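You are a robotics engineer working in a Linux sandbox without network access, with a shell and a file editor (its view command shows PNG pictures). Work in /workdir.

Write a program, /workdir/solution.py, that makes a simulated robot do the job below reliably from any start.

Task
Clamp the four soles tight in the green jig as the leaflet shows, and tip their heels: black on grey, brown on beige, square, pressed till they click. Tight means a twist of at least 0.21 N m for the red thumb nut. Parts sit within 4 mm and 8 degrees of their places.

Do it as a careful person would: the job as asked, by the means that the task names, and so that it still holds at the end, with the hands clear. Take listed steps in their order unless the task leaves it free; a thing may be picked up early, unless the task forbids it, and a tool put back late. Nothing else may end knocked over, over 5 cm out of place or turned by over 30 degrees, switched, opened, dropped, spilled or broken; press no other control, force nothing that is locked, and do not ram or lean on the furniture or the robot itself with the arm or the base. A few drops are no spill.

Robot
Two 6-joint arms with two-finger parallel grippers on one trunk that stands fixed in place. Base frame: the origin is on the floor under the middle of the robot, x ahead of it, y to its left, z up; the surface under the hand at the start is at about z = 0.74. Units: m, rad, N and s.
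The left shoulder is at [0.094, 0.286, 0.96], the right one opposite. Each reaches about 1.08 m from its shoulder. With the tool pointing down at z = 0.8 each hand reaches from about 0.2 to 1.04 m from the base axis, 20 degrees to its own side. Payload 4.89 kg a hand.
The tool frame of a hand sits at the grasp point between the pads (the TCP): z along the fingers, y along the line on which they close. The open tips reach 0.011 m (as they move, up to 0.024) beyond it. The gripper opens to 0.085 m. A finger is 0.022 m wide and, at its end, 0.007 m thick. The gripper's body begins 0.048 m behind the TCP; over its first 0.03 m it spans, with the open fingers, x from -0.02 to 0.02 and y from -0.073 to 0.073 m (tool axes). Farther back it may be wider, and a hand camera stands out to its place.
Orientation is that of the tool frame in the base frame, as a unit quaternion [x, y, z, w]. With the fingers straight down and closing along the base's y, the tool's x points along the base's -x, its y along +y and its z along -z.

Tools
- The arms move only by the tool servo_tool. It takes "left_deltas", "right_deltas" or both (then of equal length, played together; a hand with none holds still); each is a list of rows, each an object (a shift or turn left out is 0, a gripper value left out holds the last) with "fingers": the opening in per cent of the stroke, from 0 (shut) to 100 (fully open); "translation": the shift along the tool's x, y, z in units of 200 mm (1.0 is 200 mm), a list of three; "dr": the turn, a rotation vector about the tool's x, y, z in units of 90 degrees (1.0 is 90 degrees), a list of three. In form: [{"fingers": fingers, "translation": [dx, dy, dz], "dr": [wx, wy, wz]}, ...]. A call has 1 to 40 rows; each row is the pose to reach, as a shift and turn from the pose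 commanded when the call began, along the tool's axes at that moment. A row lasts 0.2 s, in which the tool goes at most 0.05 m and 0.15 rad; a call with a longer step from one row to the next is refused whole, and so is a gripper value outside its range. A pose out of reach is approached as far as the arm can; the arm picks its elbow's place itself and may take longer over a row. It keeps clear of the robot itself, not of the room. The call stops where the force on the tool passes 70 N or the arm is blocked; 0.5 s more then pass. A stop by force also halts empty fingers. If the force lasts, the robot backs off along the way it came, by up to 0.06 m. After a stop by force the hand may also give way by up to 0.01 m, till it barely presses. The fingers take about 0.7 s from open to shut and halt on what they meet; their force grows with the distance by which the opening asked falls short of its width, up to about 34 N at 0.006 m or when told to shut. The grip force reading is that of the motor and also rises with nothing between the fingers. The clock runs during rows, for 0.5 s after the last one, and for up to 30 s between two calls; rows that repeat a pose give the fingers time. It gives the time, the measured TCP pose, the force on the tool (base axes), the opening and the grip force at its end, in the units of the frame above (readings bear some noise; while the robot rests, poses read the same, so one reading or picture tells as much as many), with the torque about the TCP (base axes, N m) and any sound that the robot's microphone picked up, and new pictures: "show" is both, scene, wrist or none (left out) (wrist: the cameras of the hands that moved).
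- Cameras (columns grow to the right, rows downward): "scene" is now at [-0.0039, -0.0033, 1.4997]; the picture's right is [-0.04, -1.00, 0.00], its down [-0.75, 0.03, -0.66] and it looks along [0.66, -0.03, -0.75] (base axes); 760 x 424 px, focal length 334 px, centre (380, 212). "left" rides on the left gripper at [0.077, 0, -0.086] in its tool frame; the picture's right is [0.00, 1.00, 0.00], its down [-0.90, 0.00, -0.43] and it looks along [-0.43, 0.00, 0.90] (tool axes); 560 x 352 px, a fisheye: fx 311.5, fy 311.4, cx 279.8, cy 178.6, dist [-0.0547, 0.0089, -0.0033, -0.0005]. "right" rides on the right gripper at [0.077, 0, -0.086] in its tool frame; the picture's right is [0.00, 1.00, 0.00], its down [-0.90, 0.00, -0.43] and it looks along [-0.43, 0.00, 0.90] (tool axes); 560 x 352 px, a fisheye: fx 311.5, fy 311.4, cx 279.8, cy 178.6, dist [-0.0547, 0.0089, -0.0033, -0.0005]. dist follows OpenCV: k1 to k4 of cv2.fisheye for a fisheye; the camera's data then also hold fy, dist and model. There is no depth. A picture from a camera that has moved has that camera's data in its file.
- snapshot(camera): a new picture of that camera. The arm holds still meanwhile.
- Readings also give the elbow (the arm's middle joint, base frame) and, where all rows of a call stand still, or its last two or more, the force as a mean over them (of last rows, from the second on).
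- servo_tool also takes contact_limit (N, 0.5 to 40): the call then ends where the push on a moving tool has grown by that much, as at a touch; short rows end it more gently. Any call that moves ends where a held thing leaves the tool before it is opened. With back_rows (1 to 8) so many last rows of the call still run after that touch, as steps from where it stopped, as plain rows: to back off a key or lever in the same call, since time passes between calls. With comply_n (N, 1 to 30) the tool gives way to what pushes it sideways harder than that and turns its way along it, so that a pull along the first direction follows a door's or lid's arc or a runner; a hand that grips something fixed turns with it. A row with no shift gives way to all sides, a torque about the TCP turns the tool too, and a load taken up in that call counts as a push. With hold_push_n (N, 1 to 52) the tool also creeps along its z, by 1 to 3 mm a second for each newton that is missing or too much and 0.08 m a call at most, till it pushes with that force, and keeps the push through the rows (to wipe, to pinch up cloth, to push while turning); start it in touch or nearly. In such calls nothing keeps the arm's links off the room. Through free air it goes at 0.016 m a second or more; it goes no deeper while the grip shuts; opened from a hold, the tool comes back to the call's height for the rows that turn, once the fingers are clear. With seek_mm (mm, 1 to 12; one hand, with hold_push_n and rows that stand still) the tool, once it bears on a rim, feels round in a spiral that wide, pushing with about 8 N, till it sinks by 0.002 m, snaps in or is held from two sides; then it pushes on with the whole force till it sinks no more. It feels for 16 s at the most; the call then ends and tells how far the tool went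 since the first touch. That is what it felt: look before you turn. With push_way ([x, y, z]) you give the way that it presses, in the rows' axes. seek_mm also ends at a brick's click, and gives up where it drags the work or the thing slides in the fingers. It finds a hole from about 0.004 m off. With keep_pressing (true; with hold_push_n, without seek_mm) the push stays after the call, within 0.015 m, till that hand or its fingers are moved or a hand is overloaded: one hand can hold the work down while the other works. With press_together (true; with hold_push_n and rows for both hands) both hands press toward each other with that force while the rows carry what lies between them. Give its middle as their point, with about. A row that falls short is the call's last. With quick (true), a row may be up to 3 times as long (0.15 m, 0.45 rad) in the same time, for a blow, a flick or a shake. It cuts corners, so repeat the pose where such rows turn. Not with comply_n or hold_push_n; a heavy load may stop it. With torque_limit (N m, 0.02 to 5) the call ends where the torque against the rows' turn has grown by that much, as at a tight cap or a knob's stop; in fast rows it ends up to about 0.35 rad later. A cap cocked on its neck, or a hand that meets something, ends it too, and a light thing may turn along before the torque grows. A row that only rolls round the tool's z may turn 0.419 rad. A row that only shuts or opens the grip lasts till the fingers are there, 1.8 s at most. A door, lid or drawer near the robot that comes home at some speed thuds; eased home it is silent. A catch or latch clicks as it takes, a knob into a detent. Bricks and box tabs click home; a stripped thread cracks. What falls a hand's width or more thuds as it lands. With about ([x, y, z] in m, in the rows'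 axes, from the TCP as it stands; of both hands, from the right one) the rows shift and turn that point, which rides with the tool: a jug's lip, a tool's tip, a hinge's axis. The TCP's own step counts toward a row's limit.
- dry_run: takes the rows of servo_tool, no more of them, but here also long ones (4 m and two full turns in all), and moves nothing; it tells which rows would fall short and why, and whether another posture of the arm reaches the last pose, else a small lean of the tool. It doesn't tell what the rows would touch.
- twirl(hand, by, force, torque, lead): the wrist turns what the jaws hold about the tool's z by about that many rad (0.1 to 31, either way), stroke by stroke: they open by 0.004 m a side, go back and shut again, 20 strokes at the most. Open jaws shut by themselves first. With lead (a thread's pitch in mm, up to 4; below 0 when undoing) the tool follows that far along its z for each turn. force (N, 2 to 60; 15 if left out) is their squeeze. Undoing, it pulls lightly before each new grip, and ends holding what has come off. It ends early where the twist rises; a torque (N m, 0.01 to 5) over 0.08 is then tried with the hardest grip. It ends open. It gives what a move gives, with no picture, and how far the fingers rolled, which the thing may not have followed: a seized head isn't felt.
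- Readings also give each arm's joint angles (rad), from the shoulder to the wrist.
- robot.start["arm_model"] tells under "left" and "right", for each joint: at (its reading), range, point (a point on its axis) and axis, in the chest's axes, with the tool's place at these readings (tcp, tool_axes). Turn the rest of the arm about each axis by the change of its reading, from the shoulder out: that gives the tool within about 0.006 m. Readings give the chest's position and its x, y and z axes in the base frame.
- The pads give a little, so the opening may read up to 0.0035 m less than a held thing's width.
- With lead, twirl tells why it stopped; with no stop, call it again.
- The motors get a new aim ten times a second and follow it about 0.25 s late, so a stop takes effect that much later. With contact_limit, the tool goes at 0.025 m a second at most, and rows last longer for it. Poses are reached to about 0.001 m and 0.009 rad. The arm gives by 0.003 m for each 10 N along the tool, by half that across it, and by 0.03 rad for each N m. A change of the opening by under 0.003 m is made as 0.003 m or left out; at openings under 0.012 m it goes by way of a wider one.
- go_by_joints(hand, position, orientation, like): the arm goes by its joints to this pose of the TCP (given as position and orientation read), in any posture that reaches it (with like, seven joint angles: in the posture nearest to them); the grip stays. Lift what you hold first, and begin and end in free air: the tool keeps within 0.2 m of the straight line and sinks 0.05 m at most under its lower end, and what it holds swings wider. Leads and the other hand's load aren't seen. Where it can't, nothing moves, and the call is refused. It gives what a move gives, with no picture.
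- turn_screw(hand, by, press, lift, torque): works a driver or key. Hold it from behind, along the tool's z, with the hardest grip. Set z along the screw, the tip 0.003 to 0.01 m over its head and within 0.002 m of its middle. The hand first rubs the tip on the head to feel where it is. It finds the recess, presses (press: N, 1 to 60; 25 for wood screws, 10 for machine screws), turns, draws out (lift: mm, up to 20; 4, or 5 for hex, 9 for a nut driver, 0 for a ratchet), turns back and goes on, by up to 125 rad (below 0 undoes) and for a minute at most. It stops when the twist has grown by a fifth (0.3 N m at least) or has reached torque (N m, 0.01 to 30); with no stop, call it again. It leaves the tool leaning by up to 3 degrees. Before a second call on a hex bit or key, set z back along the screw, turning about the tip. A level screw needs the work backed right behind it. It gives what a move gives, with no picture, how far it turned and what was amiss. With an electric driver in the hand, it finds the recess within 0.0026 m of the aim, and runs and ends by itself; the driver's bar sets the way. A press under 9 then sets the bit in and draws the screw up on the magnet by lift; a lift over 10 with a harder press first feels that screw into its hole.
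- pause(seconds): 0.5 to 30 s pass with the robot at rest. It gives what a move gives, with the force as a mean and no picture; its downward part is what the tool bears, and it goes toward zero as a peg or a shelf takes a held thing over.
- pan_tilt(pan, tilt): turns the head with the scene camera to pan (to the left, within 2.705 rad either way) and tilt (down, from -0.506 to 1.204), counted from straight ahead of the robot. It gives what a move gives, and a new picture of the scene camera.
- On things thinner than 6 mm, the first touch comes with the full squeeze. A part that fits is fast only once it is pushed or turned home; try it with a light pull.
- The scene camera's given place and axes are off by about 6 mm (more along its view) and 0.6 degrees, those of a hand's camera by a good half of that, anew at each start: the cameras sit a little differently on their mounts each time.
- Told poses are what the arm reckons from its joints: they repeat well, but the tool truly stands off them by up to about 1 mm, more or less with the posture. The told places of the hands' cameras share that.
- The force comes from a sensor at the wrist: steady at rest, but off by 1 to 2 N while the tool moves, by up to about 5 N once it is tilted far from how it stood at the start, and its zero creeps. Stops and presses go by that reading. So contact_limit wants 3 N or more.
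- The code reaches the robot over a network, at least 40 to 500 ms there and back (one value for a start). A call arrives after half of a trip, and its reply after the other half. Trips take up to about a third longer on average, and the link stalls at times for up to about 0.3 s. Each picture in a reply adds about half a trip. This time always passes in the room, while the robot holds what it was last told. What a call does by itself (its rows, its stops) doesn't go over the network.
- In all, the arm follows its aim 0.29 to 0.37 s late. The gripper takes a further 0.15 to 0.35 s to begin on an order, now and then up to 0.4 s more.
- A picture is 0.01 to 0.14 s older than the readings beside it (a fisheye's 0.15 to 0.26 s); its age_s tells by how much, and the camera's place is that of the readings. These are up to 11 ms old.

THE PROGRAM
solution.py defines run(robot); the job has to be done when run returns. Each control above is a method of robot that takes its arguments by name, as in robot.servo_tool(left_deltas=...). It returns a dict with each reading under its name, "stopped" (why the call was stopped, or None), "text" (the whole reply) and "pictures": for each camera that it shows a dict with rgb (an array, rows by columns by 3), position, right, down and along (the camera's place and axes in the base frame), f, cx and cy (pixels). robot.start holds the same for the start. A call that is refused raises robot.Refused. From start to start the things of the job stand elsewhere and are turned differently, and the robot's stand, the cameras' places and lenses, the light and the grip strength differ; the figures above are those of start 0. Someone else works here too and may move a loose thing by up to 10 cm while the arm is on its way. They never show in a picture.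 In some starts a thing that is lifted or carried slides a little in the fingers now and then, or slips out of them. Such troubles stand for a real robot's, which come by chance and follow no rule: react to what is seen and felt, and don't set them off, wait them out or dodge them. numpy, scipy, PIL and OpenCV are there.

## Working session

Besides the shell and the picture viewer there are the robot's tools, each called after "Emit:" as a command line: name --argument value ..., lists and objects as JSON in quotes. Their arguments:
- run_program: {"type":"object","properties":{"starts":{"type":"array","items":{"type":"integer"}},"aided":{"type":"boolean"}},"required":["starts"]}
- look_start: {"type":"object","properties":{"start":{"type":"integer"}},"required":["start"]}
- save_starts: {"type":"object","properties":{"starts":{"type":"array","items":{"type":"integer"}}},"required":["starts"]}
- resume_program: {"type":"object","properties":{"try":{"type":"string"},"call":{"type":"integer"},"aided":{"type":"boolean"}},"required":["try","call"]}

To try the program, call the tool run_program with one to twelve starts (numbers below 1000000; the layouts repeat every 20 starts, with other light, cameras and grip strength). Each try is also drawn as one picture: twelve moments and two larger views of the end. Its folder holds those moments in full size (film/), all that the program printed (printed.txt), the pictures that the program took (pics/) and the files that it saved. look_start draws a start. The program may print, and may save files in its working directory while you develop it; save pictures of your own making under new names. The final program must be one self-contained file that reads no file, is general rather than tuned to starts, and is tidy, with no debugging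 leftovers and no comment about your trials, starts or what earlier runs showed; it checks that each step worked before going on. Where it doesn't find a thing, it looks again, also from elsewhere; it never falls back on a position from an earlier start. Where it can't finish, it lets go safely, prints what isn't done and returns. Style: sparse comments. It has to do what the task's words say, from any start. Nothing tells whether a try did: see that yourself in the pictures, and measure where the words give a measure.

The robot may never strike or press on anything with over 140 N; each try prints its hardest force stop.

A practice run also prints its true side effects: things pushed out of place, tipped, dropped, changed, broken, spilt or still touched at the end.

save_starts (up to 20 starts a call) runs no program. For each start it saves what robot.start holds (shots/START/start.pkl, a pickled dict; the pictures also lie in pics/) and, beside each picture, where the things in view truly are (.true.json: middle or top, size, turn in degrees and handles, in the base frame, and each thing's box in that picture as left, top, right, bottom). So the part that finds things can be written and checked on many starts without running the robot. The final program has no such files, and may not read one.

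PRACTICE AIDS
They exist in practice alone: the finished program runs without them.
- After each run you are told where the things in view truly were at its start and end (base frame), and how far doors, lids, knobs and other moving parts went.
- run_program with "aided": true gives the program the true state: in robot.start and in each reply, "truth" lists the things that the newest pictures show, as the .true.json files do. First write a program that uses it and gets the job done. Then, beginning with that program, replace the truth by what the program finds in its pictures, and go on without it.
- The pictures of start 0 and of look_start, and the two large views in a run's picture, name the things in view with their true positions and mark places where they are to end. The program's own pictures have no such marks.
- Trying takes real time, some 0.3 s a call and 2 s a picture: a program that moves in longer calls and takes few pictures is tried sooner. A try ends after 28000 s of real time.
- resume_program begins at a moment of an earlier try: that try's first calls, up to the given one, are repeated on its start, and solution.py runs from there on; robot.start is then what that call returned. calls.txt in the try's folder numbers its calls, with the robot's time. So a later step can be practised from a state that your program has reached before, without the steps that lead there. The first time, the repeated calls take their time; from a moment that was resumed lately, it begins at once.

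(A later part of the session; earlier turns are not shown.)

Emit:
run_program --starts '[400,401,402,403,404,405,406,407,408,409]' --aided true

```text
start 400: the program ran to its end; ended at 89 s after 22 calls; force stops 0; side effects: none; picture: runs/025_start400/film.png
truly, at the start (base frame, m): left grey sandal sole middle [0.618, 0.263, 0.763], turned -178.0 degrees; right grey sandal sole middle [0.618, -0.263, 0.763], turned 179.0 degrees; left beige sandal sole middle [0.618, 0.369, 0.763], turned 179.0 degrees; right beige sandal sole middle [0.561, -0.402, 0.763], turned 180.0 degrees; clamp bar middle [0.792, 0.123, 0.747], turned 90.0 degrees; red thumb nut middle [0.814, 0.35, 0.749], turned -23.0 degrees; red thumb nut middle [0.628, 0.453, 0.749], turned 167.0 degrees; black peg tip middle [0.806, -0.231, 0.748], turned 64.0 degrees; black peg tip middle [0.862, -0.427, 0.748], turned -114.0 degrees; brown peg tip middle [0.904, -0.268, 0.748], turned -102.0 degrees; brown peg tip middle [0.571, -0.046, 0.76], turned 11.0 degrees; tip holder middle [0.832, -0.319, 0.753], turned -86.0 degrees; guide pillar middle [0.765, 0.525, 0.792], turned -90.0 degrees; tipping leaflet middle [0.924, 0.009, 0.873], turned -89.0 degrees; water coupling middle [0.645, 0.525, 0.772], turned 90.0 degrees; copper sprue bush middle [0.7, 0.525, 0.762], turned -90.0 degrees
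truly, at the end (base frame, m): left grey sandal sole middle [0.618, 0.263, 0.763], turned -178.0 degrees; right grey sandal sole middle [0.618, -0.263, 0.763], turned 179.0 degrees; left beige sandal sole middle [0.618, 0.369, 0.763], turned 179.0 degrees; right beige sandal sole middle [0.561, -0.402, 0.763], turned 180.0 degrees; clamp bar middle [0.792, 0.123, 0.747], turned 90.0 degrees; red thumb nut middle [0.814, 0.35, 0.749], turned -23.0 degrees; red thumb nut middle [0.628, 0.453, 0.749], turned 167.0 degrees; black peg tip middle [0.806, -0.231, 0.748], turned 64.0 degrees; black peg tip middle [0.862, -0.427, 0.748], turned -114.0 degrees; brown peg tip middle [0.904, -0.268, 0.748], turned -102.0 degrees; brown peg tip middle [0.571, -0.046, 0.76], turned 11.0 degrees; tip holder middle [0.832, -0.319, 0.753], turned -86.0 degrees; cavity block middle [0.55, 0.602, 0.766], turned -90.0 degrees; brass thumb nut middle [0.53, 0.69, 0.749], turned 90.0 degrees; seat core middle [0.55, 0.525, 0.748], turned -90.0 degrees; core pin middle [0.53, 0.765, 0.758], turned -90.0 degrees

start 401: the program ran to its end; ended at 91 s after 22 calls; force stops 0; side effects: none; picture: runs/025_start401/film.png
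truly, at the start (base frame, m): left grey sandal sole middle [0.624, 0.363, 0.763], turned 179.0 degrees; right grey sandal sole middle [0.611, -0.161, 0.763], turned 179.0 degrees; left beige sandal sole middle [0.585, 0.5, 0.763], turned 163.0 degrees; right beige sandal sole middle [0.581, -0.276, 0.763], turned 175.0 degrees; clamp bar middle [0.809, 0.079, 0.747], turned -91.0 degrees; red thumb nut middle [0.879, 0.485, 0.749], turned -140.0 degrees; red thumb nut middle [0.888, 0.388, 0.749], turned -25.0 degrees; black peg tip middle [0.694, 0.002, 0.76], turned -5.0 degrees; black peg tip middle [0.612, -0.066, 0.76], turned 38.0 degrees; brown peg tip middle [0.771, 0.065, 0.748], turned -88.0 degrees; brown peg tip middle [0.747, -0.343, 0.748], turned 85.0 degrees; water coupling middle [0.645, 0.625, 0.772], turned 90.0 degrees; tip holder middle [0.805, -0.215, 0.753], turned -90.0 degrees; seat core middle [0.55, 0.625, 0.748], turned -90.0 degrees; copper sprue bush middle [0.7, 0.625, 0.762], turned -90.0 degrees; drilled holder middle [0.705, 0.625, 0.753], turned -90.0 degrees
truly, at the end (base frame, m): left grey sandal sole middle [0.624, 0.363, 0.763], turned 179.0 degrees; right grey sandal sole middle [0.611, -0.161, 0.763], turned 179.0 degrees; left beige sandal sole middle [0.585, 0.5, 0.763], turned 163.0 degrees; right beige sandal sole middle [0.581, -0.276, 0.763], turned 175.0 degrees; clamp bar middle [0.809, 0.079, 0.747], turned -91.0 degrees; red thumb nut middle [0.879, 0.485, 0.749], turned -140.0 degrees; red thumb nut middle [0.888, 0.388, 0.749], turned -25.0 degrees; black peg tip middle [0.612, -0.066, 0.76], turned 38.0 degrees; brown peg tip middle [0.771, 0.065, 0.748], turned -88.0 degrees; brown peg tip middle [0.747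, -0.343, 0.748], turned 85.0 degrees; tip holder middle [0.805, -0.215, 0.753], turned -90.0 degrees; seat core middle [0.55, 0.625, 0.748], turned -90.0 degrees; cavity block middle [0.55, 0.702, 0.766], turned -90.0 degrees; water coupling middle [0.645, 0.625, 0.772], turned 90.0 degrees; brass thumb nut middle [0.53, 0.79, 0.749], turned 90.0 degrees; cavity block middle [0.65, 0.702, 0.766], turned 90.0 degrees

start 402: the program ran to its end; ended at 97 s after 22 calls; force stops 0; side effects: none; picture: runs/025_start402/film.png
truly, at the start (base frame, m): left grey sandal sole middle [0.649, 0.11, 0.763], turned 180.0 degrees; right grey sandal sole middle [0.549, -0.376, 0.764], turned 171.0 degrees; left beige sandal sole middle [0.504, 0.226, 0.763], turned -173.0 degrees; right beige sandal sole middle [0.547, -0.537, 0.763], turned 18.0 degrees; clamp bar middle [0.795, -0.136, 0.747], turned -91.0 degrees; red thumb nut middle [0.841, 0.164, 0.749], turned -71.0 degrees; red thumb nut middle [0.959, 0.165, 0.749], turned 54.0 degrees; black peg tip middle [0.865, -0.461, 0.748], turned 152.0 degrees; black peg tip middle [0.727, -0.275, 0.76], turned 26.0 degrees; brown peg tip middle [0.641, -0.12, 0.76], turned 159.0 degrees; brown peg tip middle [0.671, -0.264, 0.76], turned -8.0 degrees; water coupling middle [0.645, 0.375, 0.772], turned 90.0 degrees; copper sprue bush middle [0.7, 0.375, 0.762], turned -90.0 degrees; guide pillar middle [0.765, 0.375, 0.792], turned -90.0 degrees; seat core middle [0.55, 0.375, 0.748], turned -90.0 degrees; drilled holder middle [0.705, 0.375, 0.753], turned -90.0 degrees
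truly, at the end (base frame, m): left grey sandal sole middle [0.649, 0.11, 0.763], turned 180.0 degrees; right grey sandal sole middle [0.549, -0.376, 0.764], turned 171.0 degrees; left beige sandal sole middle [0.504, 0.226, 0.763], turned -173.0 degrees; right beige sandal sole middle [0.547, -0.537, 0.763], turned 18.0 degrees; clamp bar middle [0.795, -0.136, 0.747], turned -91.0 degrees; red thumb nut middle [0.841, 0.164, 0.749], turned -71.0 degrees; red thumb nut middle [0.959, 0.165, 0.749], turned 54.0 degrees; black peg tip middle [0.865, -0.461, 0.748], turned 152.0 degrees; black peg tip middle [0.727, -0.275, 0.76], turned 26.0 degrees; brown peg tip middle [0.641, -0.12, 0.76], turned 159.0 degrees; brown peg tip middle [0.671, -0.264, 0.76], turned -8.0 degrees; tip holder middle [0.805, -0.465, 0.753], turned -90.0 degrees; core pin middle [0.53, 0.615, 0.758], turned -90.0 degrees; brass thumb nut middle [0.53, 0.54, 0.749], turned 90.0 degrees; cavity block middle [0.55, 0.452, 0.766], turned -90.0 degrees; cavity block middle [0.65, 0.452, 0.766], turned 90.0 degrees

start 403: the program ran to its end; ended at 90 s after 22 calls; force stops 0; side effects: none; picture: runs/025_start403/film.png
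truly, at the start (base frame, m): left grey sandal sole middle [0.631, 0.213, 0.763], turned -179.0 degrees; right grey sandal sole middle [0.641, -0.311, 0.763], turned 180.0 degrees; left beige sandal sole middle [0.639, 0.343, 0.763], turned 172.0 degrees; right beige sandal sole middle [0.569, -0.444, 0.763], turned 175.0 degrees; clamp bar middle [0.791, -0.039, 0.747], turned -89.0 degrees; red thumb nut middle [0.951, 0.239, 0.749], turned 81.0 degrees; red thumb nut middle [0.829, 0.229, 0.749], turned 104.0 degrees; black peg tip middle [0.602, -0.157, 0.76], turned 102.0 degrees; black peg tip middle [0.869, -0.346, 0.748], turned 81.0 degrees; brown peg tip middle [0.772, -0.398, 0.748], turned 6.0 degrees; brown peg tip middle [0.887, -0.459, 0.748], turned 27.0 degrees; tip holder middle [0.805, -0.365, 0.753], turned -90.0 degrees; water coupling middle [0.645, 0.475, 0.772], turned 90.0 degrees; copper sprue bush middle [0.7, 0.475, 0.762], turned -90.0 degrees; guide pillar middle [0.765, 0.475, 0.792], turned -90.0 degrees; seat core middle [0.55, 0.475, 0.748], turned -90.0 degrees
truly, at the end (base frame, m): left grey sandal sole middle [0.631, 0.213, 0.763], turned -179.0 degrees; right grey sandal sole middle [0.641, -0.311, 0.763], turned 180.0 degrees; left beige sandal sole middle [0.639, 0.343, 0.763], turned 172.0 degrees; right beige sandal sole middle [0.569, -0.444, 0.763], turned 175.0 degrees; clamp bar middle [0.791, -0.039, 0.747], turned -89.0 degrees; red thumb nut middle [0.951, 0.239, 0.749], turned 81.0 degrees; red thumb nut middle [0.829, 0.229, 0.749], turned 104.0 degrees; black peg tip middle [0.602, -0.157, 0.76], turned 102.0 degrees; black peg tip middle [0.869, -0.346, 0.748], turned 81.0 degrees; brown peg tip middle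 [0.772, -0.398, 0.748], turned 6.0 degrees; brown peg tip middle [0.887, -0.459, 0.748], turned 27.0 degrees; tip holder middle [0.805, -0.365, 0.753], turned -90.0 degrees; cavity block middle [0.55, 0.552, 0.766], turned -90.0 degrees; brass thumb nut middle [0.53, 0.64, 0.749], turned 90.0 degrees; core pin middle [0.53, 0.715, 0.758], turned -90.0 degrees; seat core middle [0.55, 0.475, 0.748], turned -90.0 degrees

start 404: the program ran to its end; ended at 92 s after 22 calls; force stops 0; side effects: none; picture: runs/025_start404/film.png
truly, at the start (base frame, m): left grey sandal sole middle [0.658, 0.316, 0.763], turned 174.0 degrees; right grey sandal sole middle [0.741, -0.207, 0.763], turned -180.0 degrees; left beige sandal sole middle [0.629, 0.44, 0.763], turned 175.0 degrees; right beige sandal sole middle [0.743, -0.311, 0.763], turned -179.0 degrees; clamp bar middle [0.912, 0.047, 0.747], turned -90.0 degrees; red thumb nut middle [0.881, 0.322, 0.749], turned -95.0 degrees; red thumb nut middle [0.942, 0.387, 0.749], turned -87.0 degrees; black peg tip middle [0.869, 0.044, 0.748], turned -61.0 degrees; black peg tip middle [0.933, -0.381, 0.748], turned -28.0 degrees; brown peg tip middle [0.887, -0.026, 0.748], turned 65.0 degrees; brown peg tip middle [0.668, -0.393, 0.748], turned 117.0 degrees
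truly, at the end (base frame, m): left grey sandal sole middle [0.658, 0.316, 0.763], turned 174.0 degrees; right grey sandal sole middle [0.741, -0.207, 0.763], turned -180.0 degrees; left beige sandal sole middle [0.629, 0.44, 0.763], turned 175.0 degrees; right beige sandal sole middle [0.743, -0.311, 0.763], turned -179.0 degrees; clamp bar middle [0.912, 0.047, 0.747], turned -90.0 degrees; red thumb nut middle [0.881, 0.322, 0.749], turned -95.0 degrees; red thumb nut middle [0.942, 0.387, 0.749], turned -87.0 degrees; black peg tip middle [0.869, 0.044, 0.748], turned -61.0 degrees; black peg tip middle [0.933, -0.381, 0.748], turned -28.0 degrees; brown peg tip middle [0.887, -0.026, 0.748], turned 65.0 degrees; brown peg tip middle [0.668, -0.393, 0.748], turned 117.0 degrees; tip holder middle [0.905, -0.265, 0.753], turned -90.0 degrees; cavity block middle [0.65, 0.652, 0.766], turned -90.0 degrees; seat core middle [0.65, 0.575, 0.748], turned -90.0 degrees; brass thumb nut middle [0.63, 0.74, 0.749], turned 90.0 degrees; tipping leaflet middle [1.037, 0.05, 0.873], turned -90.0 degrees

start 405: the program ran to its end; ended at 94 s after 22 calls; force stops 0; side effects: none; picture: runs/025_start405/film.png
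truly, at the start (base frame, m): left grey sandal sole middle [0.618, 0.363, 0.763], turned -178.0 degrees; right grey sandal sole middle [0.595, -0.167, 0.763], turned 175.0 degrees; left beige sandal sole middle [0.548, 0.494, 0.763], turned -179.0 degrees; right beige sandal sole middle [0.606, -0.32, 0.763], turned 20.0 degrees; clamp bar middle [0.806, 0.138, 0.747], turned -91.0 degrees; red thumb nut middle [0.947, 0.37, 0.749], turned -80.0 degrees; red thumb nut middle [0.79, 0.407, 0.749], turned 94.0 degrees; black peg tip middle [0.605, -0.004, 0.76], turned -104.0 degrees; black peg tip middle [0.834, -0.154, 0.748], turned -100.0 degrees; brown peg tip middle [0.704, 0.012, 0.76], turned -128.0 degrees; brown peg tip middle [0.772, 0.008, 0.748], turned 123.0 degrees; seat core middle [0.55, 0.625, 0.748], turned -90.0 degrees; water coupling middle [0.645, 0.625, 0.772], turned 90.0 degrees; copper sprue bush middle [0.7, 0.625, 0.762], turned -90.0 degrees; cavity block middle [0.55, 0.702, 0.766], turned -90.0 degrees; drilled holder middle [0.705, 0.625, 0.753], turned -90.0 degrees
truly, at the end (base frame, m): left grey sandal sole middle [0.618, 0.363, 0.763], turned -178.0 degrees; right grey sandal sole middle [0.595, -0.167, 0.763], turned 175.0 degrees; left beige sandal sole middle [0.548, 0.494, 0.763], turned -179.0 degrees; right beige sandal sole middle [0.606, -0.32, 0.763], turned 20.0 degrees; clamp bar middle [0.806, 0.138, 0.747], turned -91.0 degrees; red thumb nut middle [0.947, 0.37, 0.749], turned -80.0 degrees; red thumb nut middle [0.79, 0.407, 0.749], turned 94.0 degrees; black peg tip middle [0.605, -0.004, 0.76], turned -104.0 degrees; black peg tip middle [0.834, -0.154, 0.748], turned -100.0 degrees; brown peg tip middle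 [0.704, 0.012, 0.76], turned -128.0 degrees; brown peg tip middle [0.772, 0.008, 0.748], turned 123.0 degrees; tip holder middle [0.802, -0.179, 0.753], turned -90.0 degrees; seat core middle [0.55, 0.625, 0.748], turned -90.0 degrees; cavity block middle [0.55, 0.702, 0.766], turned -90.0 degrees; water coupling middle [0.645, 0.625, 0.772], turned 90.0 degrees; brass thumb nut middle [0.53, 0.79, 0.749], turned 90.0 degrees

start 406: the program ran to its end; ended at 92 s after 22 calls; force stops 0; side effects: none; picture: runs/025_start406/film.png
truly, at the start (base frame, m): left grey sandal sole middle [0.571, 0.26, 0.763], turned -179.0 degrees; right grey sandal sole middle [0.668, -0.263, 0.763], turned 179.0 degrees; left beige sandal sole middle [0.665, 0.368, 0.763], turned 179.0 degrees; right beige sandal sole middle [0.666, -0.372, 0.763], turned 179.0 degrees; clamp bar middle [0.85, 0.0, 0.747], turned -90.0 degrees; red thumb nut middle [0.651, 0.457, 0.749], turned 31.0 degrees; red thumb nut middle [0.883, 0.402, 0.749], turned 120.0 degrees; black peg tip middle [0.713, -0.073, 0.76], turned 75.0 degrees; black peg tip middle [0.854, -0.2, 0.748], turned 110.0 degrees; brown peg tip middle [0.776, 0.143, 0.76], turned 66.0 degrees; brown peg tip middle [0.634, -0.445, 0.748], turned -79.0 degrees; tip holder middle [0.855, -0.315, 0.753], turned -90.0 degrees; seat core middle [0.6, 0.525, 0.748], turned -90.0 degrees; water coupling middle [0.695, 0.525, 0.772], turned 90.0 degrees; tipping leaflet middle [0.98, 0.007, 0.873], turned -90.0 degrees; copper sprue bush middle [0.75, 0.525, 0.762], turned -90.0 degrees
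truly, at the end (base frame, m): left grey sandal sole middle [0.571, 0.26, 0.763], turned -179.0 degrees; right grey sandal sole middle [0.668, -0.263, 0.763], turned 179.0 degrees; left beige sandal sole middle [0.665, 0.368, 0.763], turned 179.0 degrees; right beige sandal sole middle [0.666, -0.372, 0.763], turned 179.0 degrees; clamp bar middle [0.85, 0.0, 0.747], turned -90.0 degrees; red thumb nut middle [0.651, 0.457, 0.749], turned 31.0 degrees; red thumb nut middle [0.883, 0.402, 0.749], turned 120.0 degrees; black peg tip middle [0.713, -0.073, 0.76], turned 75.0 degrees; black peg tip middle [0.854, -0.2, 0.748], turned 110.0 degrees; brown peg tip middle [0.776, 0.143, 0.76], turned 66.0 degrees; brown peg tip middle [0.634, -0.445, 0.748], turned -79.0 degrees; tip holder middle [0.855, -0.315, 0.753], turned -90.0 degrees; cavity block middle [0.6, 0.602, 0.766], turned -90.0 degrees; brass thumb nut middle [0.58, 0.69, 0.749], turned 90.0 degrees; seat core middle [0.6, 0.525, 0.748], turned -90.0 degrees; core pin middle [0.58, 0.765, 0.758], turned -90.0 degrees

start 407: the program ran to its end; ended at 90 s after 22 calls; force stops 0; side effects: none; picture: runs/025_start407/film.png
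truly, at the start (base frame, m): left grey sandal sole middle [0.618, 0.213, 0.763], turned -178.0 degrees; right grey sandal sole middle [0.618, -0.313, 0.763], turned 179.0 degrees; left beige sandal sole middle [0.592, 0.343, 0.763], turned 172.0 degrees; right beige sandal sole middle [0.608, -0.422, 0.763], turned 178.0 degrees; clamp bar middle [0.802, -0.06, 0.747], turned -92.0 degrees; red thumb nut middle [0.785, 0.229, 0.749], turned -131.0 degrees; red thumb nut middle [0.83, 0.3, 0.749], turned -76.0 degrees; black peg tip middle [0.792, -0.25, 0.748], turned 117.0 degrees; black peg tip middle [0.719, -0.104, 0.76], turned -144.0 degrees; brown peg tip middle [0.776, -0.511, 0.748], turned -64.0 degrees; brown peg tip middle [0.848, -0.286, 0.748], turned 42.0 degrees; tip holder middle [0.805, -0.365, 0.753], turned -90.0 degrees; water coupling middle [0.645, 0.475, 0.772], turned 90.0 degrees; copper sprue bush middle [0.7, 0.475, 0.762], turned -90.0 degrees; seat core middle [0.55, 0.475, 0.748], turned -90.0 degrees; guide pillar middle [0.765, 0.475, 0.792], turned -90.0 degrees
truly, at the end (base frame, m): left grey sandal sole middle [0.618, 0.213, 0.763], turned -178.0 degrees; right grey sandal sole middle [0.618, -0.313, 0.763], turned 179.0 degrees; left beige sandal sole middle [0.592, 0.343, 0.763], turned 172.0 degrees; right beige sandal sole middle [0.608, -0.422, 0.763], turned 178.0 degrees; clamp bar middle [0.802, -0.06, 0.747], turned -92.0 degrees; red thumb nut middle [0.785, 0.229, 0.749], turned -131.0 degrees; red thumb nut middle [0.83, 0.3, 0.749], turned -76.0 degrees; black peg tip middle [0.792, -0.25, 0.748], turned 117.0 degrees; black peg tip middle [0.719, -0.104, 0.76], turned -144.0 degrees; brown peg tip middle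 [0.776, -0.511, 0.748], turned -64.0 degrees; brown peg tip middle [0.848, -0.286, 0.748], turned 42.0 degrees; tip holder middle [0.805, -0.365, 0.753], turned -90.0 degrees; cavity block middle [0.55, 0.552, 0.766], turned -90.0 degrees; brass thumb nut middle [0.53, 0.64, 0.749], turned 90.0 degrees; core pin middle [0.53, 0.715, 0.758], turned -90.0 degrees; seat core middle [0.55, 0.475, 0.748], turned -90.0 degrees

start 408: the program ran to its end; ended at 97 s after 22 calls; force stops 0; side effects: none; picture: runs/025_start408/film.png
truly, at the start (base frame, m): left grey sandal sole middle [0.536, 0.297, 0.763], turned 7.0 degrees; right grey sandal sole middle [0.639, -0.209, 0.763], turned 0.0 degrees; left beige sandal sole middle [0.661, 0.464, 0.763], turned -169.0 degrees; right beige sandal sole middle [0.681, -0.325, 0.763], turned 172.0 degrees; clamp bar middle [0.844, 0.056, 0.747], turned -88.0 degrees; red thumb nut middle [0.942, 0.451, 0.749], turned -72.0 degrees; red thumb nut middle [1.001, 0.358, 0.749], turned -81.0 degrees; black peg tip middle [0.924, -0.307, 0.748], turned 146.0 degrees; black peg tip middle [0.815, -0.15, 0.748], turned 43.0 degrees; brown peg tip middle [0.921, -0.356, 0.748], turned 92.0 degrees; brown peg tip middle [0.881, -0.347, 0.748], turned -136.0 degrees; tip holder middle [0.855, -0.265, 0.753], turned -90.0 degrees; water coupling middle [0.695, 0.575, 0.772], turned 90.0 degrees; copper sprue bush middle [0.75, 0.575, 0.762], turned -90.0 degrees; seat core middle [0.6, 0.575, 0.748], turned -90.0 degrees; guide pillar middle [0.815, 0.575, 0.792], turned -90.0 degrees
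truly, at the end (base frame, m): left grey sandal sole middle [0.536, 0.297, 0.763], turned 7.0 degrees; right grey sandal sole middle [0.639, -0.209, 0.763], turned 0.0 degrees; left beige sandal sole middle [0.661, 0.464, 0.763], turned -169.0 degrees; right beige sandal sole middle [0.681, -0.325, 0.763], turned 172.0 degrees; clamp bar middle [0.844, 0.056, 0.747], turned -88.0 degrees; red thumb nut middle [0.942, 0.451, 0.749], turned -72.0 degrees; red thumb nut middle [1.001, 0.358, 0.749], turned -81.0 degrees; black peg tip middle [0.924, -0.307, 0.748], turned 146.0 degrees; black peg tip middle [0.815, -0.15, 0.748], turned 43.0 degrees; brown peg tip middle [0.921, -0.356, 0.748], turned 92.0 degrees; brown peg tip middle [0.881, -0.347, 0.748], turned -136.0 degrees; tip holder middle [0.855, -0.265, 0.753], turned -90.0 degrees; cavity block middle [0.6, 0.652, 0.766], turned -90.0 degrees; seat core middle [0.6, 0.575, 0.748], turned -90.0 degrees; brass thumb nut middle [0.58, 0.74, 0.749], turned 90.0 degrees; water coupling middle [0.695, 0.575, 0.772], turned 90.0 degrees

start 409: the program ran to its end; ended at 89 s after 22 calls; force stops 0; side effects: none; picture: runs/025_start409/film.png
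truly, at the start (base frame, m): left grey sandal sole middle [0.609, 0.217, 0.763], turned 179.0 degrees; right grey sandal sole middle [0.599, -0.319, 0.763], turned 173.0 degrees; left beige sandal sole middle [0.859, 0.354, 0.763], turned -12.0 degrees; right beige sandal sole middle [0.544, -0.485, 0.763], turned 13.0 degrees; clamp bar middle [0.798, -0.046, 0.747], turned -91.0 degrees; red thumb nut middle [0.773, 0.181, 0.749], turned 108.0 degrees; red thumb nut middle [0.833, 0.248, 0.749], turned 4.0 degrees; black peg tip middle [0.832, -0.188, 0.752], turned 174.0 degrees; black peg tip middle [0.741, -0.198, 0.76], turned -156.0 degrees; brown peg tip middle [0.682, -0.058, 0.76], turned -121.0 degrees; brown peg tip middle [0.853, -0.449, 0.748], turned 79.0 degrees; water coupling middle [0.645, 0.475, 0.772], turned 90.0 degrees; guide pillar middle [0.765, 0.475, 0.792], turned -90.0 degrees; copper sprue bush middle [0.7, 0.475, 0.762], turned -90.0 degrees; drilled holder middle [0.705, 0.475, 0.753], turned -90.0 degrees; seat core middle [0.55, 0.475, 0.748], turned -90.0 degrees
truly, at the end (base frame, m): left grey sandal sole middle [0.609, 0.217, 0.763], turned 179.0 degrees; right grey sandal sole middle [0.599, -0.319, 0.763], turned 173.0 degrees; left beige sandal sole middle [0.859, 0.354, 0.763], turned -12.0 degrees; right beige sandal sole middle [0.544, -0.485, 0.763], turned 13.0 degrees; clamp bar middle [0.798, -0.046, 0.747], turned -91.0 degrees; red thumb nut middle [0.773, 0.181, 0.749], turned 108.0 degrees; red thumb nut middle [0.833, 0.248, 0.749], turned 4.0 degrees; black peg tip middle [0.832, -0.188, 0.752], turned 174.0 degrees; black peg tip middle [0.741, -0.198, 0.76], turned -156.0 degrees; brown peg tip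 middle [0.853, -0.449, 0.748], turned 79.0 degrees; tip holder middle [0.805, -0.365, 0.753], turned -90.0 degrees; cavity block middle [0.55, 0.552, 0.766], turned -90.0 degrees; brass thumb nut middle [0.53, 0.64, 0.749], turned 90.0 degrees; core pin middle [0.53, 0.715, 0.758], turned -90.0 degrees; seat core middle [0.55, 0.475, 0.748], turned -90.0 degrees; cavity block middle [0.65, 0.552, 0.766], turned 90.0 degrees
```

```bash
cd /workdir && ls && wc -l src/*.py && cat dev/build.sh && ls dev
```

```text
__pycache__
corr0.pkl
dev
pics
runs
shots
solution.py
src
start0
summ.py
t1.py
v
  128 src/a_base.py
  245 src/a_models.py
  106 src/b_view.py
  136 src/c_fit.py
   91 src/c_search.py
  153 src/d_arm.py
   64 src/e_terrain.py
  244 src/f_bench.py
  102 src/g_hands.py
  260 src/h_job.py
 1529 total
#!/bin/bash
cd /workdir; cat src/*.py > solution.py; for f in "$@"; do cat dev/$f >> solution.py; done; python3 -m py_compile solution.py
base0.py
build.sh
cal.py
calib.pkl
cam0.py
col0.py
crops.py
data.py
dmont.py
drop_poses.pkl
drops.py
ed.py
ev1.py
ev2.py
ev3.py
ev4.py
exp_build.py
exp_ch.py
exp_data.py
exp_debug.py
exp_drop.py
exp_hand.py
exp_nut.py
exp_pts.py
exp_slip.py
exp_survey.py
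exp_tip.py
lg.sh
lib.py
meas.py
merged.py
mont.py
off.json
show.py
t.py
t_cand.py
t_ik.py
t_like.py
t_sil.py
t_tab.py
t_tone.py
tleaf.py
tplan.py
tsurv.py
```

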